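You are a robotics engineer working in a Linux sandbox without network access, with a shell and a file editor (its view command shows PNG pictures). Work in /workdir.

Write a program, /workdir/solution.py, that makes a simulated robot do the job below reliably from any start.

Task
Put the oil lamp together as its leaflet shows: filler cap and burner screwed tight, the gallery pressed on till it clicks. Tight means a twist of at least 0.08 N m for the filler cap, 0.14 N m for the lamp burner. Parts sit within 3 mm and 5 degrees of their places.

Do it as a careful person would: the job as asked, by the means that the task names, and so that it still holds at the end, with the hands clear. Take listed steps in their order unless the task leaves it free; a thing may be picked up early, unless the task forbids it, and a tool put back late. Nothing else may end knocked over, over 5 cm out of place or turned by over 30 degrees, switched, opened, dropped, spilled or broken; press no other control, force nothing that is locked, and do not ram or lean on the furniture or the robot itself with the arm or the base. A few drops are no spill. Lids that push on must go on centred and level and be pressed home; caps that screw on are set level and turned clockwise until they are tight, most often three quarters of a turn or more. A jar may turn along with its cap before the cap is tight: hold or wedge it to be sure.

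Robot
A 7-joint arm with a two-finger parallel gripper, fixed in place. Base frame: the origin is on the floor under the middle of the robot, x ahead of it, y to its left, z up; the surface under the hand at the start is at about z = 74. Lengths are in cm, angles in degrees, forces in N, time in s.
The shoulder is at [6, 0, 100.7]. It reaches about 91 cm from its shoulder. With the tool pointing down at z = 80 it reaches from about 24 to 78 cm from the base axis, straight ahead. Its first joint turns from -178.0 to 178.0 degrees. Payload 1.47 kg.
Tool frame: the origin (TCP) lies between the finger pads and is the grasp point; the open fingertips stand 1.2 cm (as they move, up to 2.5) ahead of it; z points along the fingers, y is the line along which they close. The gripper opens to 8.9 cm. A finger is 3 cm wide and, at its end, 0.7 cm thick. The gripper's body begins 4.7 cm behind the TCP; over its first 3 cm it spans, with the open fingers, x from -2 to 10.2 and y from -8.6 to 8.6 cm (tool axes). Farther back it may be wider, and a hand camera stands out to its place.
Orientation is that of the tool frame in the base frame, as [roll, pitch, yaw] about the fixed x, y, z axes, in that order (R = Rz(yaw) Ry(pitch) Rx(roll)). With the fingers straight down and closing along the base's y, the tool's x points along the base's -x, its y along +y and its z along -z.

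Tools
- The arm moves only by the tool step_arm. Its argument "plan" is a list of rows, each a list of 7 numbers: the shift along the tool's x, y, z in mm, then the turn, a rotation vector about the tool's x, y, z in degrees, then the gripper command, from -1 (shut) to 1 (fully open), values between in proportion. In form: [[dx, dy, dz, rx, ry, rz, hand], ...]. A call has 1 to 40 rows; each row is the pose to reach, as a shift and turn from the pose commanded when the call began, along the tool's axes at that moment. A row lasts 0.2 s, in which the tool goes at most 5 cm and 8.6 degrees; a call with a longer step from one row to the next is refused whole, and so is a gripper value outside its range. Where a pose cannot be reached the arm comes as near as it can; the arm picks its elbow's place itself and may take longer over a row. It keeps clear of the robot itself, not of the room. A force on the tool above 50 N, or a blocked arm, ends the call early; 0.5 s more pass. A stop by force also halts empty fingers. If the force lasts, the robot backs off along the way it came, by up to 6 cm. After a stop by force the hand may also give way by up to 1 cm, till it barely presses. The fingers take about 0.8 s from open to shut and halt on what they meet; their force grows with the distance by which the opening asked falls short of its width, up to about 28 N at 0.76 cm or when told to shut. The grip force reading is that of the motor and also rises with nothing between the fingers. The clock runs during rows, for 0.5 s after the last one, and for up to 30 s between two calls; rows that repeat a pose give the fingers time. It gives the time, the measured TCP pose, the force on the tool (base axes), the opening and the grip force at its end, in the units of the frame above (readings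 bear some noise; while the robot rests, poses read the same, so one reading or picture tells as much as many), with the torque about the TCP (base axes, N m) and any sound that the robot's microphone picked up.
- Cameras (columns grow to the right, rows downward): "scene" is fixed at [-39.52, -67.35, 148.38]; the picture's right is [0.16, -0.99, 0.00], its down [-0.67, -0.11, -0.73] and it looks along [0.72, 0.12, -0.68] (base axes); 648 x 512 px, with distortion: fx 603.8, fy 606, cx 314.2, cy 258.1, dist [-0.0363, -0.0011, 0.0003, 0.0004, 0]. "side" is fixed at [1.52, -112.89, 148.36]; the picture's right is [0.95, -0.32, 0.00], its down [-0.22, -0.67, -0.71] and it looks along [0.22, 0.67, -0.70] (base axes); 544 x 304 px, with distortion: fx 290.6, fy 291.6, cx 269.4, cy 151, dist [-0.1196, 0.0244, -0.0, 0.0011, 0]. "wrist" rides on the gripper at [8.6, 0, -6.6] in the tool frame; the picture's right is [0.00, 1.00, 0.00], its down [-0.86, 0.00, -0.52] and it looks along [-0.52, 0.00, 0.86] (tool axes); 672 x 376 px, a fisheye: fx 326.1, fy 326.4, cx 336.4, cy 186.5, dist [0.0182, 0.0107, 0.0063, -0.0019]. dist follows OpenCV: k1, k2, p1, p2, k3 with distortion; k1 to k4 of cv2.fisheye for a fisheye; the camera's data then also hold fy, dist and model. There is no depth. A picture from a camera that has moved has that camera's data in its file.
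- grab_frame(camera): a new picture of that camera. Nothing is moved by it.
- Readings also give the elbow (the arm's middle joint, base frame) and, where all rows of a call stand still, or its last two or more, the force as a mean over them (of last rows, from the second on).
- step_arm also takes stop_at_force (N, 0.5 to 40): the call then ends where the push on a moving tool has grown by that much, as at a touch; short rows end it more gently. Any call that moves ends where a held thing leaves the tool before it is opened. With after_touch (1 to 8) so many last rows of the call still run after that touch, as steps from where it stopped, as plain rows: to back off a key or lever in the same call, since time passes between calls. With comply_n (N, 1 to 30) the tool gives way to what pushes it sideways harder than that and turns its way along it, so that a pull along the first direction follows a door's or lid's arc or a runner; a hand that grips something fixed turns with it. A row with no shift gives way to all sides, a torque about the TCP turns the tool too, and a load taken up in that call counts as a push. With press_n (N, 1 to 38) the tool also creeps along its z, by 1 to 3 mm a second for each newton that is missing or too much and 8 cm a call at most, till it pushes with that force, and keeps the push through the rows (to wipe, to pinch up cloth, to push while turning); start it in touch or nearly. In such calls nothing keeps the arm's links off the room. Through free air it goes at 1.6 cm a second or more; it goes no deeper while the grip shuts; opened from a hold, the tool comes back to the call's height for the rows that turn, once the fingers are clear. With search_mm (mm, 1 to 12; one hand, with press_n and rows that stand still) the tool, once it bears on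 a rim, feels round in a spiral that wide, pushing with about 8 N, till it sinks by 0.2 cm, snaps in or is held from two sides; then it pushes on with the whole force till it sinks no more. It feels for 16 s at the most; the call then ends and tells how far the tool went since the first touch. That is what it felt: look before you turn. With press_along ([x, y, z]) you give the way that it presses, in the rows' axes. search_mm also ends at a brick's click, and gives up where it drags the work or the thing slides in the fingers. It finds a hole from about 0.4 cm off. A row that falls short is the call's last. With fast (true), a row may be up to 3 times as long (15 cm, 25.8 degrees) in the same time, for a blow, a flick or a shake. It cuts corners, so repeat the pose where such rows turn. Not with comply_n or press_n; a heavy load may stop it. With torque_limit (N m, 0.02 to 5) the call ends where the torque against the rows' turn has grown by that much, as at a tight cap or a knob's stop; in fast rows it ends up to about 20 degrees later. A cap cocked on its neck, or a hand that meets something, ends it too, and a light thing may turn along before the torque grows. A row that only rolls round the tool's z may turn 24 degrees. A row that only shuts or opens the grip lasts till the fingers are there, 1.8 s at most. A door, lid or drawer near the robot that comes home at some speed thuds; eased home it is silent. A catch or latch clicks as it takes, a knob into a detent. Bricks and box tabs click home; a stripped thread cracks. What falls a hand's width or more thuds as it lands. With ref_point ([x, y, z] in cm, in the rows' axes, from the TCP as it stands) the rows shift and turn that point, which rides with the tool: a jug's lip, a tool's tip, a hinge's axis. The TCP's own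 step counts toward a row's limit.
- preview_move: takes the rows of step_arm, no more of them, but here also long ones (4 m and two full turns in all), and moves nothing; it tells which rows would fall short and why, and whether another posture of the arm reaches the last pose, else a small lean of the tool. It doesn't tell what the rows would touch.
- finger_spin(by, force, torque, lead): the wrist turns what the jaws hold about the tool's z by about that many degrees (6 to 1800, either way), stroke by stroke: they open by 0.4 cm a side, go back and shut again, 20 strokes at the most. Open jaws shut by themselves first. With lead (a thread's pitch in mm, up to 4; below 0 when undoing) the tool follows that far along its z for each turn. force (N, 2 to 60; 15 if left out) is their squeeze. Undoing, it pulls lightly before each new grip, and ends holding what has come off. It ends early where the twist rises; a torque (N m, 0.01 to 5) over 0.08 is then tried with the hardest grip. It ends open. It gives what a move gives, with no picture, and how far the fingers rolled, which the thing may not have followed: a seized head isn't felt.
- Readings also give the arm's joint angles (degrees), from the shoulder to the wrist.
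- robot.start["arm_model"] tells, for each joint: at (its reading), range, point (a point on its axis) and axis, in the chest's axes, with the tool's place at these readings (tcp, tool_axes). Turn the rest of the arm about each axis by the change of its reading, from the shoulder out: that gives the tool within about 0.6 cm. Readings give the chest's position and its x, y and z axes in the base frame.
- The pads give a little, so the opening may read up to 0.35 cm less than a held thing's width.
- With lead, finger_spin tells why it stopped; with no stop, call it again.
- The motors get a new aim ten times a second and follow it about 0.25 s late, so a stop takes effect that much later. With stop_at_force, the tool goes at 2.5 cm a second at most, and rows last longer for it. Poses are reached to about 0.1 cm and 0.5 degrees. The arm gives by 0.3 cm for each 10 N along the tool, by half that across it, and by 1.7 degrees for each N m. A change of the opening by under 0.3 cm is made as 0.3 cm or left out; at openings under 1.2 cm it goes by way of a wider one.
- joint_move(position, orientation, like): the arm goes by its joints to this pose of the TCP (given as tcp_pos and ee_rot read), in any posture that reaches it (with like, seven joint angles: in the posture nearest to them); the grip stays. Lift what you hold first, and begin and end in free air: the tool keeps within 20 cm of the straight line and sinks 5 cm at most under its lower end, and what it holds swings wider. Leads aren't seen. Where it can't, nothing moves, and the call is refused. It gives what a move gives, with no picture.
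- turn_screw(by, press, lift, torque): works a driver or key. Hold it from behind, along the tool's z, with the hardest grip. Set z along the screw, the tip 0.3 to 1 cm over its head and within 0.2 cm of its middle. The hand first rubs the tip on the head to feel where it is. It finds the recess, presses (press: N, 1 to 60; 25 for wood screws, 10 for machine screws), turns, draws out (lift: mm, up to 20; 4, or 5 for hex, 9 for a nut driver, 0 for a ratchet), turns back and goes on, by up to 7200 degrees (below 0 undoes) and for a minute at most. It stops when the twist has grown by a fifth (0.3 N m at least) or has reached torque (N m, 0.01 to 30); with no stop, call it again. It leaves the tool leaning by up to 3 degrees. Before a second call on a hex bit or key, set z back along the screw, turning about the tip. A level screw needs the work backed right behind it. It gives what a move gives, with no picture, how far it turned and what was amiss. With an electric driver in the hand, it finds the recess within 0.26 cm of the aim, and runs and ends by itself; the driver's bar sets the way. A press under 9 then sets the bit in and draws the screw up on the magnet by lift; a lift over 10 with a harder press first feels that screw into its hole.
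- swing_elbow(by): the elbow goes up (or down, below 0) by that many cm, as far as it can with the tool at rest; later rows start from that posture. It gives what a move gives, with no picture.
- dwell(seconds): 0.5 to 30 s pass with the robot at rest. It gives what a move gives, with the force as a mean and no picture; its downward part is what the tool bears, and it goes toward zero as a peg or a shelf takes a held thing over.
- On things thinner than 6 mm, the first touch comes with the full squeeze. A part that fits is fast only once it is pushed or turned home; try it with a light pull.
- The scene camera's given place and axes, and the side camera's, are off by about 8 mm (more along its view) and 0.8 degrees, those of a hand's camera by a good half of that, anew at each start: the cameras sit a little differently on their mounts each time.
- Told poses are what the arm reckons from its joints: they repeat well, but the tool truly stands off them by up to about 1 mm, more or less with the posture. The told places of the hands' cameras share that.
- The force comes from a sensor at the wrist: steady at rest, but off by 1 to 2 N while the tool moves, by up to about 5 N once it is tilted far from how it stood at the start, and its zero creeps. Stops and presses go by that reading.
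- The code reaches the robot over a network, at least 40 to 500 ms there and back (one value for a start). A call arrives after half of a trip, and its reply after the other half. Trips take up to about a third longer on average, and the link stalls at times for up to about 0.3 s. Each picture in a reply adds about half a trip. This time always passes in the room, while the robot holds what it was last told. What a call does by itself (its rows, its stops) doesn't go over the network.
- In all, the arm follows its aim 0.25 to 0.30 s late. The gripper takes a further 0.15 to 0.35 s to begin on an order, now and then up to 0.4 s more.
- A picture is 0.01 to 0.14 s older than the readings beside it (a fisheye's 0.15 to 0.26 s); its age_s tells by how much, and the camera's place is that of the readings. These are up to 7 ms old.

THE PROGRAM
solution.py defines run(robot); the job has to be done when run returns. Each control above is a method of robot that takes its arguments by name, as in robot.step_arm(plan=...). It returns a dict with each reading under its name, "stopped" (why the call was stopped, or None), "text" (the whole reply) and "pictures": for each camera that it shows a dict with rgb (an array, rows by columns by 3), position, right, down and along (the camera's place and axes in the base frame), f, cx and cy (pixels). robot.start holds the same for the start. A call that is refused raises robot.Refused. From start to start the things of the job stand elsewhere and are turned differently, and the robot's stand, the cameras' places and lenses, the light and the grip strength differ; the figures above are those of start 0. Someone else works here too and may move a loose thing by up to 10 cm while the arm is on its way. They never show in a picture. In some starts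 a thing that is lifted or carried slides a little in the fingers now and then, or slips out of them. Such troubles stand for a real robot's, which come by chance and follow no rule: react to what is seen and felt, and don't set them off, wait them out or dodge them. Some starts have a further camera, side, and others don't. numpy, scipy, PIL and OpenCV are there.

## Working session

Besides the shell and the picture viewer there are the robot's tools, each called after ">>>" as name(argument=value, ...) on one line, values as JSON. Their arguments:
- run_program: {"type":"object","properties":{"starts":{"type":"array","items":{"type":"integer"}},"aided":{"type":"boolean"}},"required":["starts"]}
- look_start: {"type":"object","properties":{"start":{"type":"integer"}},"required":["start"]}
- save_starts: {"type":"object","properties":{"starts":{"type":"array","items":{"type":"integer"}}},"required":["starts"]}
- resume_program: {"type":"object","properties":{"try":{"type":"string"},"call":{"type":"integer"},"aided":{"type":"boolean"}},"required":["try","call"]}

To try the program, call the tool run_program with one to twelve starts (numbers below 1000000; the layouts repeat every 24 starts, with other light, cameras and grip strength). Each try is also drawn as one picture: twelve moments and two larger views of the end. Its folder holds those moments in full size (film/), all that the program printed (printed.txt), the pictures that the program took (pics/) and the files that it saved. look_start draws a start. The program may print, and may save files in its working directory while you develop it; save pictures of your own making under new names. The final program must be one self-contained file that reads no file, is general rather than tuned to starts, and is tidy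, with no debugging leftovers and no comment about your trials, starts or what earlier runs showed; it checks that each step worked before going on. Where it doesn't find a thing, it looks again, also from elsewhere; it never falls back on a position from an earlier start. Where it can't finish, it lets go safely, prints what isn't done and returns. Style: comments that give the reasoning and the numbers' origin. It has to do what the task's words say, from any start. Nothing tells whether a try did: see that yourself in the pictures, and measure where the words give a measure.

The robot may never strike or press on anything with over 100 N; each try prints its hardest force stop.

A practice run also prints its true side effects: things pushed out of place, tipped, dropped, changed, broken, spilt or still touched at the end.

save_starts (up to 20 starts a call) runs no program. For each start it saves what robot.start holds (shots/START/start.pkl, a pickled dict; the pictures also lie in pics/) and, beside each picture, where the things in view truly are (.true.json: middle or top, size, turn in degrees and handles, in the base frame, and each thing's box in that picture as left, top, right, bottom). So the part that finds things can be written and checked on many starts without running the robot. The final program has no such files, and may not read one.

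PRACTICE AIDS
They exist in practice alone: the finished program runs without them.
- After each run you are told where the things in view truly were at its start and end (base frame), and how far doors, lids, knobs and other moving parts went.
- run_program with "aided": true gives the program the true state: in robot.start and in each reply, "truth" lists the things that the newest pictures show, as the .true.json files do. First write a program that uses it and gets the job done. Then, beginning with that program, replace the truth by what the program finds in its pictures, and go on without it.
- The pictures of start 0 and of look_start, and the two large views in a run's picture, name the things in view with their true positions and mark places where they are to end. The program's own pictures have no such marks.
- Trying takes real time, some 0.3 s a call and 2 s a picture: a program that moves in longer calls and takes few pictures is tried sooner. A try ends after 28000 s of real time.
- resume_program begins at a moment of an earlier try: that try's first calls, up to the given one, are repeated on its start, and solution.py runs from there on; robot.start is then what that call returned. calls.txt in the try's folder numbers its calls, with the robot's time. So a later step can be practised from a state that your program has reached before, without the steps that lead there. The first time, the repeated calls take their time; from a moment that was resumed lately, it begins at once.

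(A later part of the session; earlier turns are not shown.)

```bash
cd /workdir; ls; ls src tools runs | head -120; wc -l src/*.py
```

```text
pics
runs
shots
solution.py
src
start0
tools
v
runs:
004_start1
005_start1
006_start5
007_start5
008_start1
009_start1
010_start1
011_start1
012_start1
013_start1
014_start1
015_start1
016_start1
017_start1
018_start1
019_start0
019_start18
020_start0
020_start1
020_start10
020_start11
020_start2
020_start3
020_start4
020_start5
020_start6
020_start7
020_start8
020_start9
021_start13
021_start14
021_start17
021_start18
021_start21
021_start22
021_start23
021_start24
021_start28
021_start29
021_start33
022_start1
023_start0
023_start1
023_start21
023_start5
024_start1
025_start1
025_start10
025_start21
025_start3
026_start0
026_start17
026_start18
026_start22
026_start4
026_start7
027_start0
027_start17
027_start18
027_start22
027_start4
027_start7
028_start7
029_start7

src:
a_head.py
b_shape.py
c_vision.py
d_hand.py
e_arm.py
f_parts.py
g_table.py
h_find.py
i_plan.py
j_work.py
k_job.py

tools:
base.py
bias.py
bias2.py
build.py
dbg.py
det.py
det1.py
dev.py
ed.py
fit0.py
fit1.py
geo.py
kin.py
lay.py
lg.sh
low.py
mont.py
ov.py
show.py
shp.py
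slides.py
sp.py
t1.py
t2.py
t3.py
t4.py
t5.py
t6.py
tr.py
x1.py
x2.py
x3.py
x4.py
x5.py
x6.py
x7.py
xlib.py
   52 src/a_head.py
  144 src/b_shape.py
  227 src/c_vision.py
   66 src/d_hand.py
  120 src/e_arm.py
   55 src/f_parts.py
  121 src/g_table.py
  150 src/h_find.py
  112 src/i_plan.py
  167 src/j_work.py
  290 src/k_job.py
 1504 total
```

```bash
cd /workdir; cat src/a_head.py src/b_shape.py src/c_vision.py
```

```text
"""Put an oil lamp together in the order of its leaflet."""
from collections import Counter
from dataclasses import dataclass
from functools import cached_property, lru_cache
from itertools import product

import cv2
import numpy as np
from scipy.ndimage import median_filter, minimum_filter
from scipy.spatial.transform import Rotation
from scipy.stats import siegelslopes

UP = np.array([0.0, 0.0, 1.0])
TABLE = 74.0


class Trouble(Exception):
    """A step went wrong in a way that a fresh look and another attempt may put right."""


def first(entry):
    return entry[0]


def unit(v):
    v = np.asarray(v, float)
    return v / (np.linalg.norm(v, axis=-1, keepdims=True) + 1e-12)


def turn(axis, degrees):
    return Rotation.from_rotvec(unit(axis) * np.radians(degrees)).as_matrix()


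def heading(degrees):
    radians = np.radians(degrees)
    return np.stack([np.cos(radians), np.sin(radians), 0 * radians], -1)


def azimuth(v):
    return float(np.degrees(np.arctan2(v[1], v[0])))


def angle(a, b):
    return float(np.degrees(np.arccos(np.clip(unit(a) @ unit(b), -1, 1))))


def swing(a, b):
    """The shortest rotation that takes direction a to direction b."""
    axis = np.cross(a, b)
    if np.linalg.norm(axis) < 1e-9:
        axis = np.cross(a, [0.6, 0.8, 0.0] if abs(a[2]) > 0.5 else UP)
    return turn(axis, angle(a, b))


def spread(counts):
    """For items with these counts: each item's index that often, and even shares between 0 and 1."""
    counts = counts.astype(int)
    index = np.repeat(np.arange(len(counts)), counts)
    return index, (np.arange(len(index)) - (np.cumsum(counts) - counts)[index] + 0.5) / counts[index]


def spun(rz, phi):
    return np.stack([rz[:, 0] * np.cos(phi), rz[:, 0] * np.sin(phi), rz[:, 1]], 1)


class Shape:
    """A turned part: closed outlines of (radius, height), counterclockwise."""

    CELL, HALO = 0.04, 4.0

    def __init__(self, *loops, clear=False):
        loops = [np.array(loop, float) for loop in loops]
        self.outline, self.clear = np.concatenate(loops), clear
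        self.radius, self.height = self.outline.max(0)
        self.bound = np.hypot(self.radius, self.height / 2)
        sides = [np.roll(loop, -1, 0) - loop for loop in loops]
        self.sides = np.concatenate(sides)
        self.normals = unit(self.sides[:, ::-1] * [1, -1])
        self.before = unit(np.concatenate([np.roll(s, 1, 0) for s in sides])[:, ::-1] * [1, -1])
        self.sharp = (self.normals * self.before).sum(1) < np.cos(np.radians(50))
        # The tilts at which it can rest on level ground: on a wide side of its hull.
        hull = cv2.convexHull(np.r_[self.outline, self.outline * [-1, 1]].astype(np.float32))[:, 0]
        faces = np.roll(hull, -1, 0) - hull
        wide = faces[(faces[:, 1] >= 0) & (np.linalg.norm(faces, axis=1) > 0.22 * self.height)]
        self.rests = {round(tilt) for tilt in np.degrees(np.arctan2(wide[:, 1], wide[:, 0]))}
        # A table of the signed distance to the part, over radius and height.
        solid = np.zeros([int(size / self.CELL) for size in (self.height + 2 * self.HALO, self.radius + self.HALO)], np.uint8)
        for loop in loops:
            cv2.fillPoly(solid, [np.round((loop + [0, self.HALO]) / self.CELL).astype(np.int32)], 1)
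        outside, inside = (cv2.distanceTransform(m, cv2.DIST_L2, cv2.DIST_MASK_PRECISE) for m in (1 - solid, solid))
        self.gaps = (outside - inside + solid) * self.CELL

    def distance(self, points):
        """Signed distance from points in the part's own frame, up to HALO."""
        rows, columns = self.gaps.shape
        row = np.clip((points[..., 2] + self.HALO) / self.CELL + 0.5, 0, rows - 1).astype(int)
        column = np.minimum(np.hypot(points[..., 0], points[..., 1]) / self.CELL + 0.5, columns - 1).astype(int)
        return self.gaps[row, column]

    def covers(self, radii):
        """Whether the standing part, seen from above, covers these radii."""
        return np.interp(radii, np.arange(self.gaps.shape[1]) * self.CELL, self.gaps.min(0)) < 0.2

    def skin(self, gap):
        """Points about `gap` apart on the part's surface."""
        k, share = spread(np.ceil(np.linalg.norm(self.sides, axis=1) / gap))
        rz = np.r_[self.outline, self.outline[k] + self.sides[k] * share[:, None]]
        k, share = spread(np.ceil(2 * np.pi * rz[:, 0] / gap))
        return spun(rz[k], 2 * np.pi * share)

    def hides(self, points, eye):
        """Which points the part hides from the eye, all in the part's own frame."""
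        rays = unit(eye - points)
        middle = np.array([0, 0, self.height / 2]) - points
        miss = (middle ** 2).sum(1) - np.maximum((middle * rays).sum(1), 0) ** 2
        near = np.flatnonzero(miss < self.bound ** 2)
        (x, y, z), (dx, dy, dz) = points[near].T[..., None], rays[near].T[..., None]
        # Each side of the outline sweeps a cone, which a ray meets at the roots of a quadratic.
        (nr, nz), (r0, z0) = self.normals.T, self.outline.T
        level, climb = nr * r0 + nz * (z0 - z), -nz * dz
        a = nr ** 2 * (dx * dx + dy * dy) - climb ** 2
        b = nr ** 2 * (x * dx + y * dy) - level * climb
        square = b * b - a * (nr ** 2 * (x * x + y * y) - level ** 2)
        hidden = np.zeros(len(points), bool)
        for sign in (1, -1):
            t = (sign * np.sqrt(np.maximum(square, 0)) - b) / (a + 1e-12)
            dr, dh = np.hypot(x + t * dx, y + t * dy) - r0, z + t * dz - z0
            share = (dr * self.sides[:, 0] + dh * self.sides[:, 1]) / (self.sides ** 2).sum(1)
            on_side = (np.abs(dr * nr + dh * nz) < 1e-3) & (share >= 0) & (share <= 1)
            hidden[near] |= (on_side & (t > 0.25)).any(1)
        return hidden

    def edges(self, eye, gap):
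        """Points on the rims and contours that the eye sees, and their tangents."""
        far, bearing = np.hypot(eye[0], eye[1]) + 1e-6, np.arctan2(eye[1], eye[0])
        # A rim shows where one of its two faces turns away, or where it is a sharp crease.
        k, share = spread(np.ceil(2 * np.pi * self.outline[:, 0] / gap))
        phi, rz = share * 2 * np.pi, self.outline[k]
        sight = np.stack([far * np.cos(phi) - rz[:, 0], eye[2] - rz[:, 1]], 1)
        a, b = (self.normals[k] * sight).sum(1), (self.before[k] * sight).sum(1)
        keep = (a * b < 0) | (self.sharp[k] & ((a > 0) | self.clear))
        phi = phi[keep] + bearing
        points, tangents = [spun(rz[keep], phi)], [np.c_[-np.sin(phi), np.cos(phi), 0 * phi]]
        # A wall's contour lies where the line of sight grazes it.
        k, share = spread(np.round(np.linalg.norm(self.sides, axis=1) / gap))
        rz, n = self.outline[k] + self.sides[k] * share[:, None], self.normals[k]
        cosine = (n[:, 0] * rz[:, 0] - n[:, 1] * (eye[2] - rz[:, 1])) / (n[:, 0] * far + 1e-9)
        keep = (np.abs(cosine) < 1) & (n[:, 0] > 0.05)
        for sign in (1, -1):
            phi = bearing + sign * np.arccos(cosine[keep])
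            points.append(spun(rz[keep], phi))
            tangents.append(spun(unit(self.sides[k[keep]]), phi))
        points, tangents = np.concatenate(points), np.concatenate(tangents)
        seen = np.ones(len(points), bool) if self.clear else ~self.hides(points, eye)
        return points[seen], tangents[seen]


class Body:
    """A shape at a place: the middle of its underside, and the direction of its axis."""

    def __init__(self, shape, base, axis=UP):
        self.shape, self.base, self.axis = shape, np.array(base, float), unit(axis)
        self.frame = swing(UP, self.axis)

    def at(self, height):
        return self.base + self.axis * height

    @property
    def middle(self):
        return self.at(self.shape.height / 2)

    @property
    def tilt(self):
        return angle(self.axis, UP)

    def moved(self, rotation, shift):
        return Body(self.shape, rotation @ self.base + shift, rotation @ self.axis)

    def flipped(self):
        return Body(self.shape, self.at(self.shape.height), -self.axis)

    def skin(self, gap):
        return self.shape.skin(gap) @ self.frame.T + self.base

    def local(self, points):
        return (points - self.base) @ self.frame

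    def distance(self, points):
        return self.shape.distance(self.local(points))

    def hides(self, points, eye):
        return self.shape.hides(self.local(points), self.local(eye))

    def edges(self, eye, gap):
        points, tangents = self.shape.edges(self.local(eye), gap)
        return points @ self.frame.T + self.base, tangents @ self.frame.T


# Shadows and highlights change the brightness alone, so a change of hue counts more.
HUE_WEIGHT = 2.45
# A change from one pixel to the next, as a share of the light there, that wood grain doesn't reach.
FAINT_EDGE = 0.1


class View:
    """A picture with its camera; `mount` corrects the told place and axes of the camera."""

    def __init__(self, picture, mount=np.zeros(6)):
        self.lens = {k: picture.get(k) for k in ("f", "fy", "cx", "cy", "dist", "model")}
        self.told = np.array(picture["position"], float), np.array([picture[k] for k in ("right", "down", "along")])
        self.image = blur(picture["rgb"].astype(np.float32), 0.6)
        self.light = blur(self.image.mean(2), 4) + 25
        self.blocked = np.zeros(self.light.shape, np.uint8)
        self.correct(mount)

    def add_fingers(self, p, R, opening):
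        """Note where the hand's own fingers are in a picture of its camera."""
        for box in finger_boxes(opening):
            self.block(placed(box_points(box + [-0.12, 0.12], 9), p, R))
        points, tangents = pad_edges(opening)
        self.pads = placed(points, p, R), tangents @ R.T

    def correct(self, mount):
        position, axes = self.told
        self.eye = position + mount[:3] @ axes
        self.axes = Rotation.from_rotvec(mount[3:]).as_matrix().T @ axes

    def project(self, points):
        x, y, z = np.moveaxis((points - self.eye) @ self.axes.T, -1, 0)
        k = self.lens["dist"]
        if self.lens["model"] == "fisheye":
            r = np.sqrt(x * x + y * y) + 1e-9
            theta = np.minimum(np.arctan2(r, z), 1.5)
            t = theta * theta
            scale = theta * (1 + t * (k[0] + t * (k[1] + t * (k[2] + t * k[3])))) / r
        else:
            z = np.maximum(z, 1e-3)
            t = np.minimum((x * x + y * y) / (z * z), 2.0)
            scale = (1 + t * (k[0] + t * k[1])) / z
        return np.stack([self.lens["f"] * x * scale + self.lens["cx"], self.lens["fy"] * y * scale + self.lens["cy"]], -1)

    def block(self, points):
        """Ignore the pixels that a convex thing with these points covers."""
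        cv2.fillConvexPoly(self.blocked, cv2.convexHull(np.round(self.project(points)).astype(np.int32)), 1)

    def shows(self, pixels, border=4):
        rows, columns = self.blocked.shape
        u, v = pixels[..., 0], pixels[..., 1]
        inside = (u > border) & (u < columns - border) & (v > border) & (v < rows - border)
        return inside & (self.blocked[np.clip(v, 0, rows - 1).astype(int), np.clip(u, 0, columns - 1).astype(int)] == 0)

    def pixel_size(self, point):
        return np.linalg.norm(point - self.eye) / self.lens["f"]

    @cached_property
    def materials(self):
        """For each material, how much each pixel looks like it (0 to 1).

        Colour ratios don't change with the exposure; the table's wood serves as the colour chart.
        """
        logs = np.log(self.image + 12)
        red, blue, level = logs[..., 0] - logs[..., 1], logs[..., 2] - logs[..., 1], logs[..., 1].copy()
        wooden = (np.abs(red - 0.3) < 0.12) & (np.abs(blue + 0.55) < 0.27) & (level > 3.8)
        if wooden.mean() > 0.05:
            red -= np.median(red[wooden]) - 0.3
        level -= np.median(level[wooden] if wooden.mean() > 0.05 else level)

        def above(x, limit, width):
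            return np.clip((x - limit) / width + 0.5, 0, 1)

        lit, brass = above(level, -1.05, 0.3), above(-blue, 0.92, 0.2) * above(red, 0.0, 0.1)
        return {"brass": brass, "dark": 1 - lit, "green": above(-red, 0.03, 0.06) * lit * above(blue, -0.6, 0.2),
                "wood": above(red, 0.21, 0.05) * (1 - brass) * lit,
                "pale": above(red, -0.06, 0.06) * above(-red, -0.22, 0.04) * above(blue, -0.42, 0.1) * lit}

    @cached_property
    def lines(self):
        """Cosine and sine of twice the direction of edges, scaled by how far they stand out from texture."""
        tint = unit(self.image + 10).astype(np.float32)
        changes = []
        for order in ((1, 0), (0, 1)):
            change = cv2.Sobel(self.image, cv2.CV_32F, *order, scale=1 / 8) / self.light[..., None]
            brighter = (change * tint).sum(2, keepdims=True) * tint
            changes.append(brighter + HUE_WEIGHT * (change - brighter))
        x, y = changes
        xx, yy, xy = (x * x).sum(2), (y * y).sum(2), (x * y).sum(2)
        field = np.dstack([xx - yy, 2 * xy]) / (xx + yy + FAINT_EDGE ** 2)[..., None]
        return blur(field, 0.8) - 0.7 * blur(field, 4)

    def outline(self, body, others=(), gap=3.0):
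        """Visible edge points of a body: in space, in the picture, and their normals there."""
        points, tangents = body.edges(self.eye, gap * self.pixel_size(body.middle))
        keep = self.shows(self.project(points))
        keep[keep] = ~self.hidden(points[keep], others)
        return self.trace(points[keep], tangents[keep])

    def trace(self, points, tangents):
        pixels = self.project(points)
        return points, pixels, unit(self.project(points + 0.01 * tangents) - pixels)[:, ::-1] * [1, -1]

    def hidden(self, points, bodies):
        hidden = np.zeros(len(points), bool)
        for body in bodies:
            if not body.shape.clear:
                hidden |= body.hides(points, self.eye)
        return hidden

    def agreement(self, pixels, normals):
        """For each point: about 0.5 where an edge runs across its normal, 0 on plain or cluttered ground."""
        x, y = normals.T
        found = sample(self.lines, pixels)
        return found[..., 0] * (x * x - y * y) + found[..., 1] * 2 * x * y

    def find_edges(self, pixels, normals, reach):
        """Along each normal, the offset in pixels of the likeliest edge, and how far to trust it."""
        steps = np.arange(-2 * np.ceil(reach) - 4, 2 * np.ceil(reach) + 5) / 2
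        lines = pixels[:, None] + normals[:, None] * steps[:, None]
        beside = normals[:, None, ::-1] * [1.2, -1.2]
        colours = sum(sample(self.image, lines + k * beside) for k in (-1, 0, 1)) / 3
        change = colours[:, 2:] - colours[:, :-2]
        brighter = (change * unit(colours[:, 1:-1] + 10)).sum(2)
        strength = np.sqrt(brighter ** 2 + HUE_WEIGHT ** 2 * np.maximum((change ** 2).sum(2) - brighter ** 2, 0))
        strength /= sample(self.light, pixels[:, None])
        a, b, c = strength[:, :-2], strength[:, 1:-1], strength[:, 2:]
        offsets = steps[2:-2] + 0.25 * (a - c) / np.minimum(a - 2 * b + c, -1e-9)
        trust = b * b / (b * b + FAINT_EDGE ** 2)
        merit = np.where((b >= a) & (b > c), trust * b ** 0.3 * np.exp(-(steps[2:-2] / reach) ** 2), 0)
        best = np.arange(len(pixels)), merit.argmax(1)
        found = merit[best] > 0
        return np.where(found, offsets[best], 0), trust[best] * found

    def equations(self, points, pixels, normals, reach):
        """For edge points: their pixels of offset for each cm along x, y and z, the offsets found, and weights."""
        if len(points) == 0:
            return np.zeros((0, 3)), np.zeros(0), np.zeros(0)
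        offsets, trust = self.find_edges(pixels, normals, reach)
        moved = self.project(points[:, None] + 0.01 * np.eye(3))
        lever = ((moved - pixels[:, None]) * normals[:, None]).sum(2) / 0.01
        # Neighbouring edge points err alike, so all together count as no more than 40 that are good to a pixel.
        return lever, offsets, trust / (1 + (offsets / (0.45 * reach)) ** 2) * min(1, 40 / len(points))


def blur(image, sigma):
    return cv2.GaussianBlur(image, (0, 0), sigma)


def sample(image, pixels):
    """The image at an array of pixel places."""
    grid = np.asarray(pixels, np.float32).reshape(-1, max(pixels.shape[-2], 1), 2)
    if not grid.size:
        return np.zeros(pixels.shape[:-1] + image.shape[2:])
    values = cv2.remap(image, grid, None, cv2.INTER_LINEAR, borderMode=cv2.BORDER_REPLICATE)
    return values.reshape(pixels.shape[:-1] + image.shape[2:])


def without(bodies, *left_out):
    return [body for body in bodies if all(body is not other for other in left_out)]


def fit(bodies, views, others=(), slack=(1, 1, 1, 20, 20), axes=np.eye(3), reaches=(5, 3, 2, 2)):
    """Move bodies as one till their edges meet those in the views.

    `slack` is how far they may be off: cm along the columns of `axes`, then degrees about the first two.
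    """
    prior = np.diag(1 / np.r_[slack[:3], np.radians(slack[3:])] ** 2)
    total = np.zeros(5)
    for reach in reaches:
        normal, right, middle = prior.copy(), -prior @ total, bodies[0].middle
        for view, body in product(views, bodies):
            points, pixels, normals = view.outline(body, [*others, *without(bodies, body)])
            lever, offsets, weights = view.equations(points, pixels, normals, reach)
            rows = np.c_[lever @ axes, np.cross(points - middle, lever) @ axes[:, :2]]
            normal += rows.T @ (rows * weights[:, None])
            right += rows.T @ (offsets * weights)
        step = np.linalg.solve(normal, right)
        total += step
        rotation = Rotation.from_rotvec(axes[:, :2] @ step[3:]).as_matrix()
        bodies = [body.moved(rotation, middle - rotation @ middle + axes @ step[:3]) for body in bodies]
    return bodies


def scan(bodies, shifts, views, others=()):
    """How well the views' edges bear out the bodies, for each of these shifts of them."""
    total, count = np.zeros(len(shifts)), 20
    for view, body in product(views, bodies):
        gap = 3.0 if len(shifts) == 1 else 2.5 + body.shape.bound
        points, _, normals = view.outline(body, [*others, *without(bodies, body)], gap)
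        total += view.agreement(view.project(points + shifts[:, None]), normals).sum(1)
        count += len(points)
    return total / count


def support(bodies, views, others=()):
    return scan(bodies, np.zeros((1, 3)), views, others)[0]


def calibrate(mount, bodies, views, reaches, with_pads):
    """Fit the hand camera's mount together with the places of upright bodies, the first of them on the table.

    The mount's error turns with the hand and the bodies don't, which tells the two apart.
    The finger pads, close to the lens, then tell a shift of the camera from a turn.
    """
    prior = np.diag(1 / np.r_[0.35, 0.35, 0.6, np.radians([0.4] * 3), 5, 5, 0.3, [5] * (3 * len(bodies) - 3)] ** 2)
    for reach in reaches:
        normal, right = prior.copy(), -prior[:, :9] @ np.r_[mount, 0, 0, bodies[0].base[2] - TABLE]
        for view, k in product(views, range(-with_pads, len(bodies))):
            traced = view.outline(bodies[k], without(bodies, bodies[k])) if k >= 0 else view.trace(*view.pads)
            lever, offsets, weights = view.equations(*traced, reach if k >= 0 else 1.5 * reach)
            rows = np.zeros((len(lever), len(prior)))
            rows[:, :6] = -np.c_[lever @ view.axes.T, np.cross(traced[0] - view.eye, lever) @ view.axes.T]
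            if k >= 0:
                rows[:, 6 + 3 * k:9 + 3 * k] = lever
            else:
                # The pads show the same in every view, so they mustn't count anew each time.
                weights = weights / 5
            normal += rows.T @ (rows * weights[:, None])
            right += rows.T @ (offsets * weights)
        step = np.linalg.solve(normal, right)
        mount = mount + step[:6]
        bodies = [body.moved(np.eye(3), shift) for body, shift in zip(bodies, step[6:].reshape(-1, 3))]
        for view in views:
            view.correct(mount)
    return mount, bodies
```

```bash
cd /workdir; cat src/d_hand.py src/e_arm.py src/f_parts.py src/g_table.py
```

```text
FULL_OPENING = 8.88
CAMERA = np.array([8.65, 0.0, -6.65])
CAMERA_AXIS = np.array([-0.517, 0.0, 0.856])


def fingertip(opening):
    """How far the fingertips stand ahead of the TCP: they ride on parallel links 5.5 cm long."""
    return np.sqrt(5.5 ** 2 - (opening / 2 - 0.9) ** 2) - 3.0


def finger_boxes(opening):
    """Pads, their backs, the knuckles and the outer links, as ranges of x, y and z in the tool frame."""
    y, z = opening / 2, fingertip(opening)
    one = [((-1.5, 1.5), (y, y + 0.7), (z - 4.2, z)),
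           ((-0.9, 0.9), (y + 0.7, y + 1.35), (z - 4.2, z - 0.9)),
           ((-1.5, 1.5), (y - 0.1, y + 2.1), (z - 7.0, z - 3.9)),
           ((-1.0, 1.0), (y + 2.1, y + 5.7 - 0.14 * opening), (-11.0, min(z - 5.2, -4.2)))]
    return np.array(one + [(xs, (-ys[1], -ys[0]), zs) for xs, ys, zs in one])


def finger_corners(opening):
    return np.array(list(product((-1.5, 0, 1.5), (-opening / 2, opening / 2), [fingertip(opening)])))


def pad_edges(opening):
    """Points and tangents on the straight edges of the open fingertips that the hand's camera sees against the room."""
    ends = np.array([[(-1.1, 0.12, 0), (1.0, 0.12, 0)], [(-1.43, 0, -2.4), (-1.43, 0, -0.5)],
                     [(1.3, 0.35, 0), (1.3, 0.6, 0)], [(1.4, 0.83, -0.8), (1.4, 0.83, -0.2)]])
    ends = ends + [0, opening / 2, fingertip(opening) + 0.08]
    starts, stops = np.r_[ends, ends * [1, -1, 1]].transpose(1, 0, 2)
    return np.linspace(starts, stops, 6).reshape(-1, 3), np.tile(unit(stops - starts), (6, 1))


def box_points(box, gap):
    """Points at most `gap` apart on the faces of a box."""
    ticks = [np.linspace(low, high, int(np.ceil((high - low) / gap)) + 1) for low, high in box]
    points = np.stack(np.meshgrid(*ticks), -1).reshape(-1, 3)
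    return points[(points[:, :, None] == np.asarray(box)).any((1, 2))]


def hand_boxes(opening):
    """The fingers, then the body, the wrist, the camera, its bracket and the box across from it, grown by 3 mm."""
    return np.r_[finger_boxes(opening), [
        ((-2.8, 2.8), (-5.5, 5.5), (-7.5, -4.4)),
        ((-4.0, 4.0), (-5.5, 5.5), (-16.0, -7.5)), ((-4.3, 4.3), (-4.3, 4.3), (-30.0, -16.0)),
        ((7.0, 10.8), (-1.8, 1.8), (-10.5, -6.5)), ((3.7, 8.3), (-1.2, 1.2), (-13.0, -9.0)),
        ((-6.5, -3.7), (-2.5, 2.5), (-12.5, -8.2))]]


@lru_cache
def hand_points(opening):
    """Points on the hand in the tool frame, densest on the pads."""
    gaps = [0.6, 1.0, 1.5, 2.0] * 2 + [1.7, 2.2, 3.0, 1.5, 2.0, 2.0]
    return np.concatenate([box_points(box, gap) for box, gap in zip(hand_boxes(opening), gaps)])


def placed(points, p, R):
    """Points of the tool frame in the base frame, for rows of tool poses."""
    return points @ np.swapaxes(R, -1, -2) + p[..., None, :]


def aim(yaw, tilt):
    """The tool leaning from straight down by `tilt` toward the heading `yaw`, where its camera then is."""
    return turn(UP, yaw) @ turn([0, 1, 0], -tilt) @ np.diag([1.0, -1.0, -1.0])


class Arm:
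    """The robot's calls, in base-frame poses, and its kinematics."""

    def __init__(self, robot):
        self.robot = robot
        self.opening, self.heard = FULL_OPENING, ""
        self.read(robot.start)
        model = robot.start["arm_model"]
        chest, chest_axes = np.array(robot.start["chest position"]), np.array(robot.start["chest axes"])
        self.limits = np.array(model["range"]).T
        tool_axes = Rotation.from_matrix((np.array(model["tool_axes"]) @ chest_axes).T).as_matrix()
        self.zero = np.array(model["at"]), np.array(model["tcp"]) @ chest_axes + chest, tool_axes
        self.pivots = np.array(model["point"]) @ chest_axes + chest
        self.hinges = unit(np.array(model["axis"]) @ chest_axes)
        self.shoulder = self.pivots[0]

    def read(self, reply):
        self.p = np.array(reply["tcp_pos"], float)
        self.R = Rotation.from_euler("xyz", reply["ee_rot"], degrees=True).as_matrix()
        self.q = np.array(reply["joint angles"], float)
        self.width = reply["gripper_width"]
        self.force = np.array(reply["force"], float)
        self.twist = reply["moment"][2]
        self.stopped = reply["stopped"] or ""
        self.heard += str(reply.get("heard") or "")

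    def forward(self, q):
        """Tool poses, joint places and joint axes for rows of joint angles."""
        q0, p0, R0 = self.zero
        change = np.radians(np.atleast_2d(q) - q0)[..., None, None]
        R, t = np.tile(np.eye(3), (len(change), 1, 1)), np.zeros(3)
        pivots, hinges = [], []
        for j, (pivot, hinge) in enumerate(zip(self.pivots, self.hinges)):
            pivots.append(R @ pivot + t)
            hinges.append(R @ hinge)
            K = np.cross(np.eye(3), hinge)
            R = R @ (np.eye(3) + np.sin(change[:, j]) * K + (1 - np.cos(change[:, j])) * K @ K)
            t = pivots[-1] - R @ pivot
        return R @ p0 + t, R @ R0, np.stack(pivots, 1), np.stack(hinges, 1)

    def inverse(self, p, R, q, rounds=40):
        """Joint angles near rows q that give poses (p, R) with the elbow up, and which of them do."""
        q = np.array(np.atleast_2d(q), float)
        for left in range(rounds, 0, -1):
            at, axes, pivots, hinges = self.forward(q)
            error = np.c_[(p - at) / 30, Rotation.from_matrix(R @ axes.transpose(0, 2, 1)).as_rotvec()]
            Jt = np.concatenate([np.cross(hinges, at[:, None] - pivots) / 30, hinges], 2)
            J = Jt.transpose(0, 2, 1)
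            wish = -np.radians(q) * [0, 0, 0.5, 0, 0.03, 0, 0] * (left > 6)
            rest = error[..., None] - J @ wish[..., None]
            step = wish + (Jt @ np.linalg.solve(J @ Jt + 1e-3 * np.eye(6), rest))[..., 0]
            step *= np.minimum(1, 0.5 / (np.abs(step).max(1, keepdims=True) + 1e-9))
            q = np.clip(q + np.degrees(step), self.limits[0] + 8, self.limits[1] - 8)
        return q, np.linalg.norm(error, axis=1) < 0.003

    def postures(self, p, R):
        """A posture for each of the poses (p, R), and a cost that is infinite where there is none."""
        p, R = np.reshape(p, (-1, 3)), np.reshape(R, (-1, 3, 3))
        bearing = np.arctan2(p[:, 1] - self.shoulder[1], p[:, 0] - self.shoulder[0])
        seed = np.tile([0.0, 20, 0, 100, 0, 60, 0], (len(p), 1))
        seed[:, 0] = np.degrees(bearing)
        # Start the last joint at the roll that the pose asks for.
        axes = self.forward(seed)[1]
        rest = Rotation.from_matrix(axes.transpose(0, 2, 1) @ R).as_quat()
        seed[:, 6] = (np.degrees(2 * np.arctan2(rest[:, 2], rest[:, 3])) + 180) % 360 - 180
        q, good = self.inverse(p, R, seed)
        # The arm is straight with its elbow joint at 23 degrees and folded at 160; near both it moves badly.
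        cramp = np.maximum(55 - q[:, 3], 0) + np.maximum(q[:, 3] - 135, 0)
        cost = np.abs(q[:, 2]) / 60 + (q[:, 4] / 100) ** 2 + (q[:, 6] / 130) ** 4 + (cramp / 16) ** 2
        return q, np.where(good & (q[:, 3] > 33) & (q[:, 3] < 155) & (np.abs(q[:, 2]) < 45), cost, np.inf)

    def bearing(self, p):
        return azimuth(p - self.shoulder)

    def run(self, poses, **options):
        """Send rows that lead through the poses, given in the base frame."""
        hand = float(np.clip(2 * self.opening / FULL_OPENING - 1, -1, 1))
        plan = [[*map(float, self.R.T @ (p - self.p) * 10),
                 *map(float, Rotation.from_matrix(self.R.T @ R).as_rotvec(degrees=True)), hand] for p, R in poses]
        self.read(self.robot.step_arm(plan=plan, **options))

    def move(self, p, R=None, stride=3.0, **options):
        """Go along a straight line in rows of at most `stride` cm."""
        swivel = Rotation.from_matrix(self.R.T @ (self.R if R is None else R)).as_rotvec()
        rows = int(np.clip(np.ceil(max(np.linalg.norm(p - self.p) / stride, np.linalg.norm(swivel) / 0.12)), 1, 39))
        shares = np.r_[1:rows + 1, rows] / rows
        self.run([(self.p + (p - self.p) * s, self.R @ Rotation.from_rotvec(swivel * s).as_matrix())
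                  for s in shares], **options)

    def shift(self, by, **options):
        self.move(self.p + by, **options)

    def roll(self, degrees, **options):
        """Turn about the fingers, clockwise as the hand sees it, by under half a turn."""
        rows = int(np.ceil(abs(degrees) / 15))
        self.run([(self.p, self.R @ turn(UP, degrees * row / rows)) for row in [*range(1, rows + 1), rows]], **options)

    def grip(self, opening):
        self.opening = min(opening, FULL_OPENING)
        self.run([(self.p, self.R)])

    def swing_through(self, stops):
        """Go by the joints through poses and their postures, in legs so short that the robot takes them as planned."""
        for p, R, posture in stops:
            postures = np.linspace(self.q, posture, int(np.abs(posture - self.q).max() / 100) + 2)[1:]
            places, axes = self.forward(postures[:-1])[:2]
            for like, at, turned in zip(postures, [*places, p], [*axes, R]):
                euler = Rotation.from_matrix(turned).as_euler("xyz", degrees=True)
                try:
                    self.read(self.robot.joint_move(position=at.tolist(), orientation=euler.tolist(), like=like.tolist()))
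                except self.robot.Refused:
                    # The same way, in short straight pieces.
                    for piece in [*zip(*self.forward(np.linspace(self.q, like, 7)[1:-1])[:2]), (at, turned)]:
                        self.move(*piece)
                if np.linalg.norm(at - self.p) > 1:
                    raise Trouble("the arm stopped on its way")
        # The arm is still settling when the call returns, and a picture is a quarter of a second old.
        self.read(self.robot.dwell(seconds=0.5))


@dataclass(eq=False)
class Part:
    """A part of the lamp. Its heights count from its underside, `meets` and `seat` from the font's."""

    name: str
    material: str
    shape: Shape
    grip: tuple = None  # width, lowest and highest point of the wall that the fingers take
    meets: float = 0.0  # where its underside first comes to a tight passage
    seat: float = 0.0  # where its underside ends
    travel: float = 0.0  # the last of its way, which takes screwing or pressing
    twist: float = 0.0  # N m that count as tight, if it screws on
    host: "Part" = None  # what it goes on or into

    @property
    def faint(self):
        """The least likeness that counts as this part: half of what a plain view of it gives."""
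        return 0.08 if self.shape.clear else 0.18


# The outlines are measured in close pictures of the hand's camera; they are good to about 0.2 mm.
FONT = Part("font", "brass", Shape([
    (0, 0), (5.97, 0), (5.97, 0.5), (5.0, 1.0), (3.4, 1.72), (1.78, 2.2), (1.78, 2.8), (3.8, 3.66), (6.17, 5.26),
    (6.17, 7.4), (4.73, 8.0), (1.87, 8.47), (1.87, 9.8), (0.79, 9.8), (0.79, 13.55), (0.57, 13.55), (0.57, 10), (0, 10)]))
NECK = Part("filler neck", "brass", Shape([(0, 0), (0.7, 0), (0.7, 1.2), (0, 1.2)]), seat=7.95)
NECK_OFFSET = 4.73
CAP = Part("filler cap", "brass", Shape([
    (0, 1.4), (0.8, 1.4), (0.8, 0), (1.06, 0), (1.06, 1.58), (0.91, 1.8), (0, 1.8)]),
    (2.17, 0.0, 1.6), 9.15, 8.2, travel=0.35, twist=0.08, host=NECK)
WICK = Part("wick", "pale", Shape([(0.87, 0), (1.16, 0), (1.16, 3.97), (0.87, 3.97)]), (2.31, 0.0, 3.97), 13.55, 9.8, host=FONT)
BURNER = Part("burner", "brass", Shape([
    (1.95, 0), (2.38, 0), (2.38, 1.33), (2.59, 1.33), (2.59, 1.46), (1.47, 1.46), (1.47, 4.66), (1.23, 4.66),
    (1.23, 1.25), (1.95, 1.25)]), (2.93, 1.45, 4.66), 12.55, 8.67, travel=0.62, twist=0.14, host=FONT)
RING = Part("shade ring", "dark", Shape(
    [(5.98, 0.67), (6.86, 0.67), (6.86, 1.98), (6.66, 1.98), (6.66, 0.87), (5.98, 0.87)],
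    [(1.54, 0), (2.39, 0), (2.39, 0.33), (1.54, 0.33)]), (0.3, 0.9, 1.98), 13.33, 10.12, host=BURNER)
GALLERY = Part("gallery", "brass", Shape([
    (1.53, 0), (1.85, 0), (1.85, 1.2), (2.55, 1.2), (2.55, 2.95), (2.28, 2.95), (2.28, 1.47), (1.53, 1.47)]),
    (5.09, 1.2, 2.95), 13.33, 10.62, travel=0.1, host=BURNER)
SPREADER = Part("flame spreader", "pale", Shape([
    (0, 0), (0.49, 0), (0.49, 1.6), (0.78, 1.6), (0.78, 2.0), (0.94, 2.12), (0.94, 3.15), (0.75, 3.4), (0, 3.4)]),
    (1.87, 2.12, 3.15), 13.55, 12.0, host=FONT)
CHIMNEY = Part("chimney", "pale", Shape([
    (0, 0), (2.18, 0), (2.18, 2.6), (2.47, 4.06), (2.62, 5.5), (2.46, 7.24), (1.93, 10.34), (1.82, 14.5), (0, 14.5)],
    clear=True), (3.78, 10.5, 14.5), 13.57, 12.07, host=GALLERY)
SHADE = Part("shade", "pale", Shape([
    (6.16, 0), (6.49, 0), (6.47, 1.62), (5.98, 3.86), (4.81, 6.0), (3.25, 7.3), (3.25, 9.0), (2.89, 9.0),
    (2.89, 7.3), (5.6, 4.1)]), (6.5, 7.3, 9.0), 12.1, 11.07, host=RING)
COVER = Part("dust cover", "brass", Shape([
    (0, 0), (1.5, 0), (1.5, 0.7), (2.22, 0.7), (2.22, 0.92), (0.7, 1.2), (0.7, 2.6), (0, 2.8)]),
    (1.39, 1.2, 2.6), 26.57, 25.85, host=CHIMNEY)
LEAFLET_ORDER = CAP, WICK, BURNER, RING, GALLERY, SPREADER, CHIMNEY, SHADE, COVER
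LARGEST_FIRST = SHADE, RING, BURNER, GALLERY, COVER, WICK, SPREADER, CAP, CHIMNEY


class Table:
    """What is known of the table: the ground's heights on a raster, and where the parts are.

    The raster's columns run along the table's front edge, its rows away from the robot.
    """

    CELL = 0.4

    def __init__(self, origin, bearing):
        self.axes = np.array([heading(bearing + 90), heading(bearing)])
        self.corner = origin * [1, 1, 0] + np.array([-75.0, 15.0]) @ self.axes
        steps = np.stack(np.meshgrid(np.arange(0, 150, self.CELL), np.arange(0, 100, self.CELL)), -1)
        self.points = self.corner + steps @ self.axes
        self.heights = np.full(steps.shape[:2], TABLE)
        self.bare = self.top = np.zeros(steps.shape[:2], bool)
        self.bodies = {}

    def others(self, *parts):
        return [body for part, body in self.bodies.items() if part not in parts]

    def read(self, raster, points):
        cells = ((points - self.corner) @ self.axes.T / self.CELL + 0.5).astype(int)
        return raster[np.clip(cells[..., 1], 0, len(raster) - 1), np.clip(cells[..., 0], 0, raster.shape[1] - 1)]

    def headroom(self, points):
        """For rows of points: how near they come to the ground."""
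        return (points[..., 2] - self.read(self.heights, points)).min(-1)

    def clearance(self, points, *left_out):
        """For rows of points: how near they come to the ground or to a part."""
        return np.minimum(self.headroom(points), nearest(points, self.others(*left_out)))

    def open_ground(self, margin, *left_out):
        """Cells of the table and its boards that lie outside the parts by this margin."""
        ground = self.top & (self.heights < TABLE + 3)
        for body in self.others(*left_out):
            ground &= np.linalg.norm((self.points - body.middle)[..., :2], axis=2) > body.shape.radius + margin
        return ground

    def looks(self, views, height, *materials):
        """For each view: how much the cells, raised to this height, look like the materials, and how well it sees them."""
        points = self.points + UP * height
        for view in views:
            pixels = view.project(points)
            looks = sample(sum(view.materials[name] for name in materials), pixels)
            yield looks, view.shows(pixels) * unit(view.eye - points)[..., 2] ** 3

    def votes(self, views, height, *materials):
        """The share of the views that see the materials at this height; steep views count most."""
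        looks, weights = map(np.array, zip(*self.looks(views, height, *materials)))
        return (looks * weights).sum(0) / (weights.sum(0) + 0.05)

    def peaks(self, raster, pattern, radius):
        """Places where the raster best matches a round pattern, a function of the radius, the best first."""
        reach = int(radius / self.CELL)
        radii = np.hypot(*np.mgrid[-reach:reach + 1, -reach:reach + 1]) * self.CELL
        inner, whole = pattern(radii), radii <= radius
        match = blur(cv2.filter2D(raster, -1, inner / inner.sum() - whole / whole.sum()), 1)
        tops = (match == cv2.dilate(match, np.ones((7, 7)))) & (match > 0.03) & (self.heights < TABLE + 3)
        return self.points[tops][np.argsort(-match[tops])]

    def boards(self, views):
        """Corner cells of the two largest green patches, each squared off over what stands on it."""
        patches = largest_patches(self.votes(views, TABLE + 1, "green") > 0.5)[-2:]
        return [cv2.boxPoints(cv2.minAreaRect(patch)) for patch in patches]

    def map_ground(self, views):
        """Find the height of all that isn't a part: the boards, the block on one of them, the leaflets and the wall."""
        heights = np.full(self.heights.shape, TABLE)
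        raised_wood = self.votes(views, TABLE + 2.6, "wood") > 0.5
        for corners in self.boards(views):
            board = cv2.fillConvexPoly(np.zeros(heights.shape, np.uint8), np.round(corners).astype(np.int32), 1)
            heights[board > 0] = TABLE + 1
            block = cv2.morphologyEx(raised_wood * cv2.erode(board, np.ones((5, 5))), cv2.MORPH_OPEN, np.ones((3, 3)))
            heights[cv2.dilate(block, np.ones((5, 5))) > 0] = TABLE + 2.7
        # Going outward, the table is free up to where no view sees wood any more. The leaflets stand in a line there.
        wood = np.max([blur(looks * (seen > 0), 2) for looks, seen in self.looks(views, TABLE, "wood", "green")], 0)
        self.bare = (wood > 0.6) | (heights > TABLE)
        top = cv2.convexHull(largest_patches(self.bare)[-1])
        self.top = cv2.fillConvexPoly(np.zeros(heights.shape, np.uint8), top, 1) > 0
        start = int(20 / self.CELL)
        ends = start + np.cumsum(np.where(self.bare, 1, -3)[start:], 0).argmax(0)
        behind_boards = np.flatnonzero(heights.max(0) > TABLE)
        slope, offset = siegelslopes(ends[behind_boards], behind_boards)
        # The leaflets lean back by 27 degrees; 23 and a cm of margin are assumed.
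        beyond = (np.arange(len(heights))[:, None] - offset - slope * np.arange(len(ends))) * self.CELL + 1
        # Past the table's ends there may be a wall.
        beside = minimum_filter(median_filter(ends, int(30 / self.CELL)), 11) < start + 10
        self.heights = np.maximum(heights, TABLE + np.where(beside, 200, 2.35 * beyond))

    def free_spot(self, part, shoulder):
        """A place on level ground with room for the part and the hand, about 55 cm out and far from the walls."""
        ground = self.open_ground(1, part) & self.bare & (minimum_filter(self.heights, 3) == -minimum_filter(-self.heights, 3))
        room = cv2.distanceTransform(ground.astype(np.uint8), cv2.DIST_L2, 5) * self.CELL
        offsets = (self.points - shoulder) @ self.axes.T
        merit = np.minimum(room, part.shape.bound + 8) - (np.linalg.norm(offsets, axis=2) - 55) ** 2 / 50 - offsets[..., 0] ** 2 / 500
        best = np.unravel_index(merit.argmax(), merit.shape)
        return self.points[best] + UP * self.heights[best]

    def level_under(self, body):
        """The height of the ground if that bears the body evenly, or None where it may lean on a board's edge."""
        middle, footprint = (np.minimum(self.read(self.heights, points), TABLE + 1)
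                             for points in (body.middle + 0.8 * heading(np.arange(0, 360, 45)), body.skin(1.0)))
        on_ground = body.skin(1.0)[:, 2].min() < middle.min() + 0.7
        return middle.min() if on_ground and footprint.max() <= middle.min() else None


def largest_patches(raster):
    """The outlines of the raster's patches, the largest last."""
    return sorted(cv2.findContours(raster.astype(np.uint8), cv2.RETR_EXTERNAL, cv2.CHAIN_APPROX_NONE)[0], key=cv2.contourArea)


def nearest(points, bodies):
    """For rows of points: how near they come to any of the bodies, up to the reach of their tables."""
    gaps = np.full(points.shape[:-1], Shape.HALO)
    for body in bodies:
        near = np.abs(points - body.middle).max(-1) < body.shape.bound + Shape.HALO
        gaps[near] = np.minimum(gaps[near], body.distance(points[near]))
    return gaps.min(-1)
```

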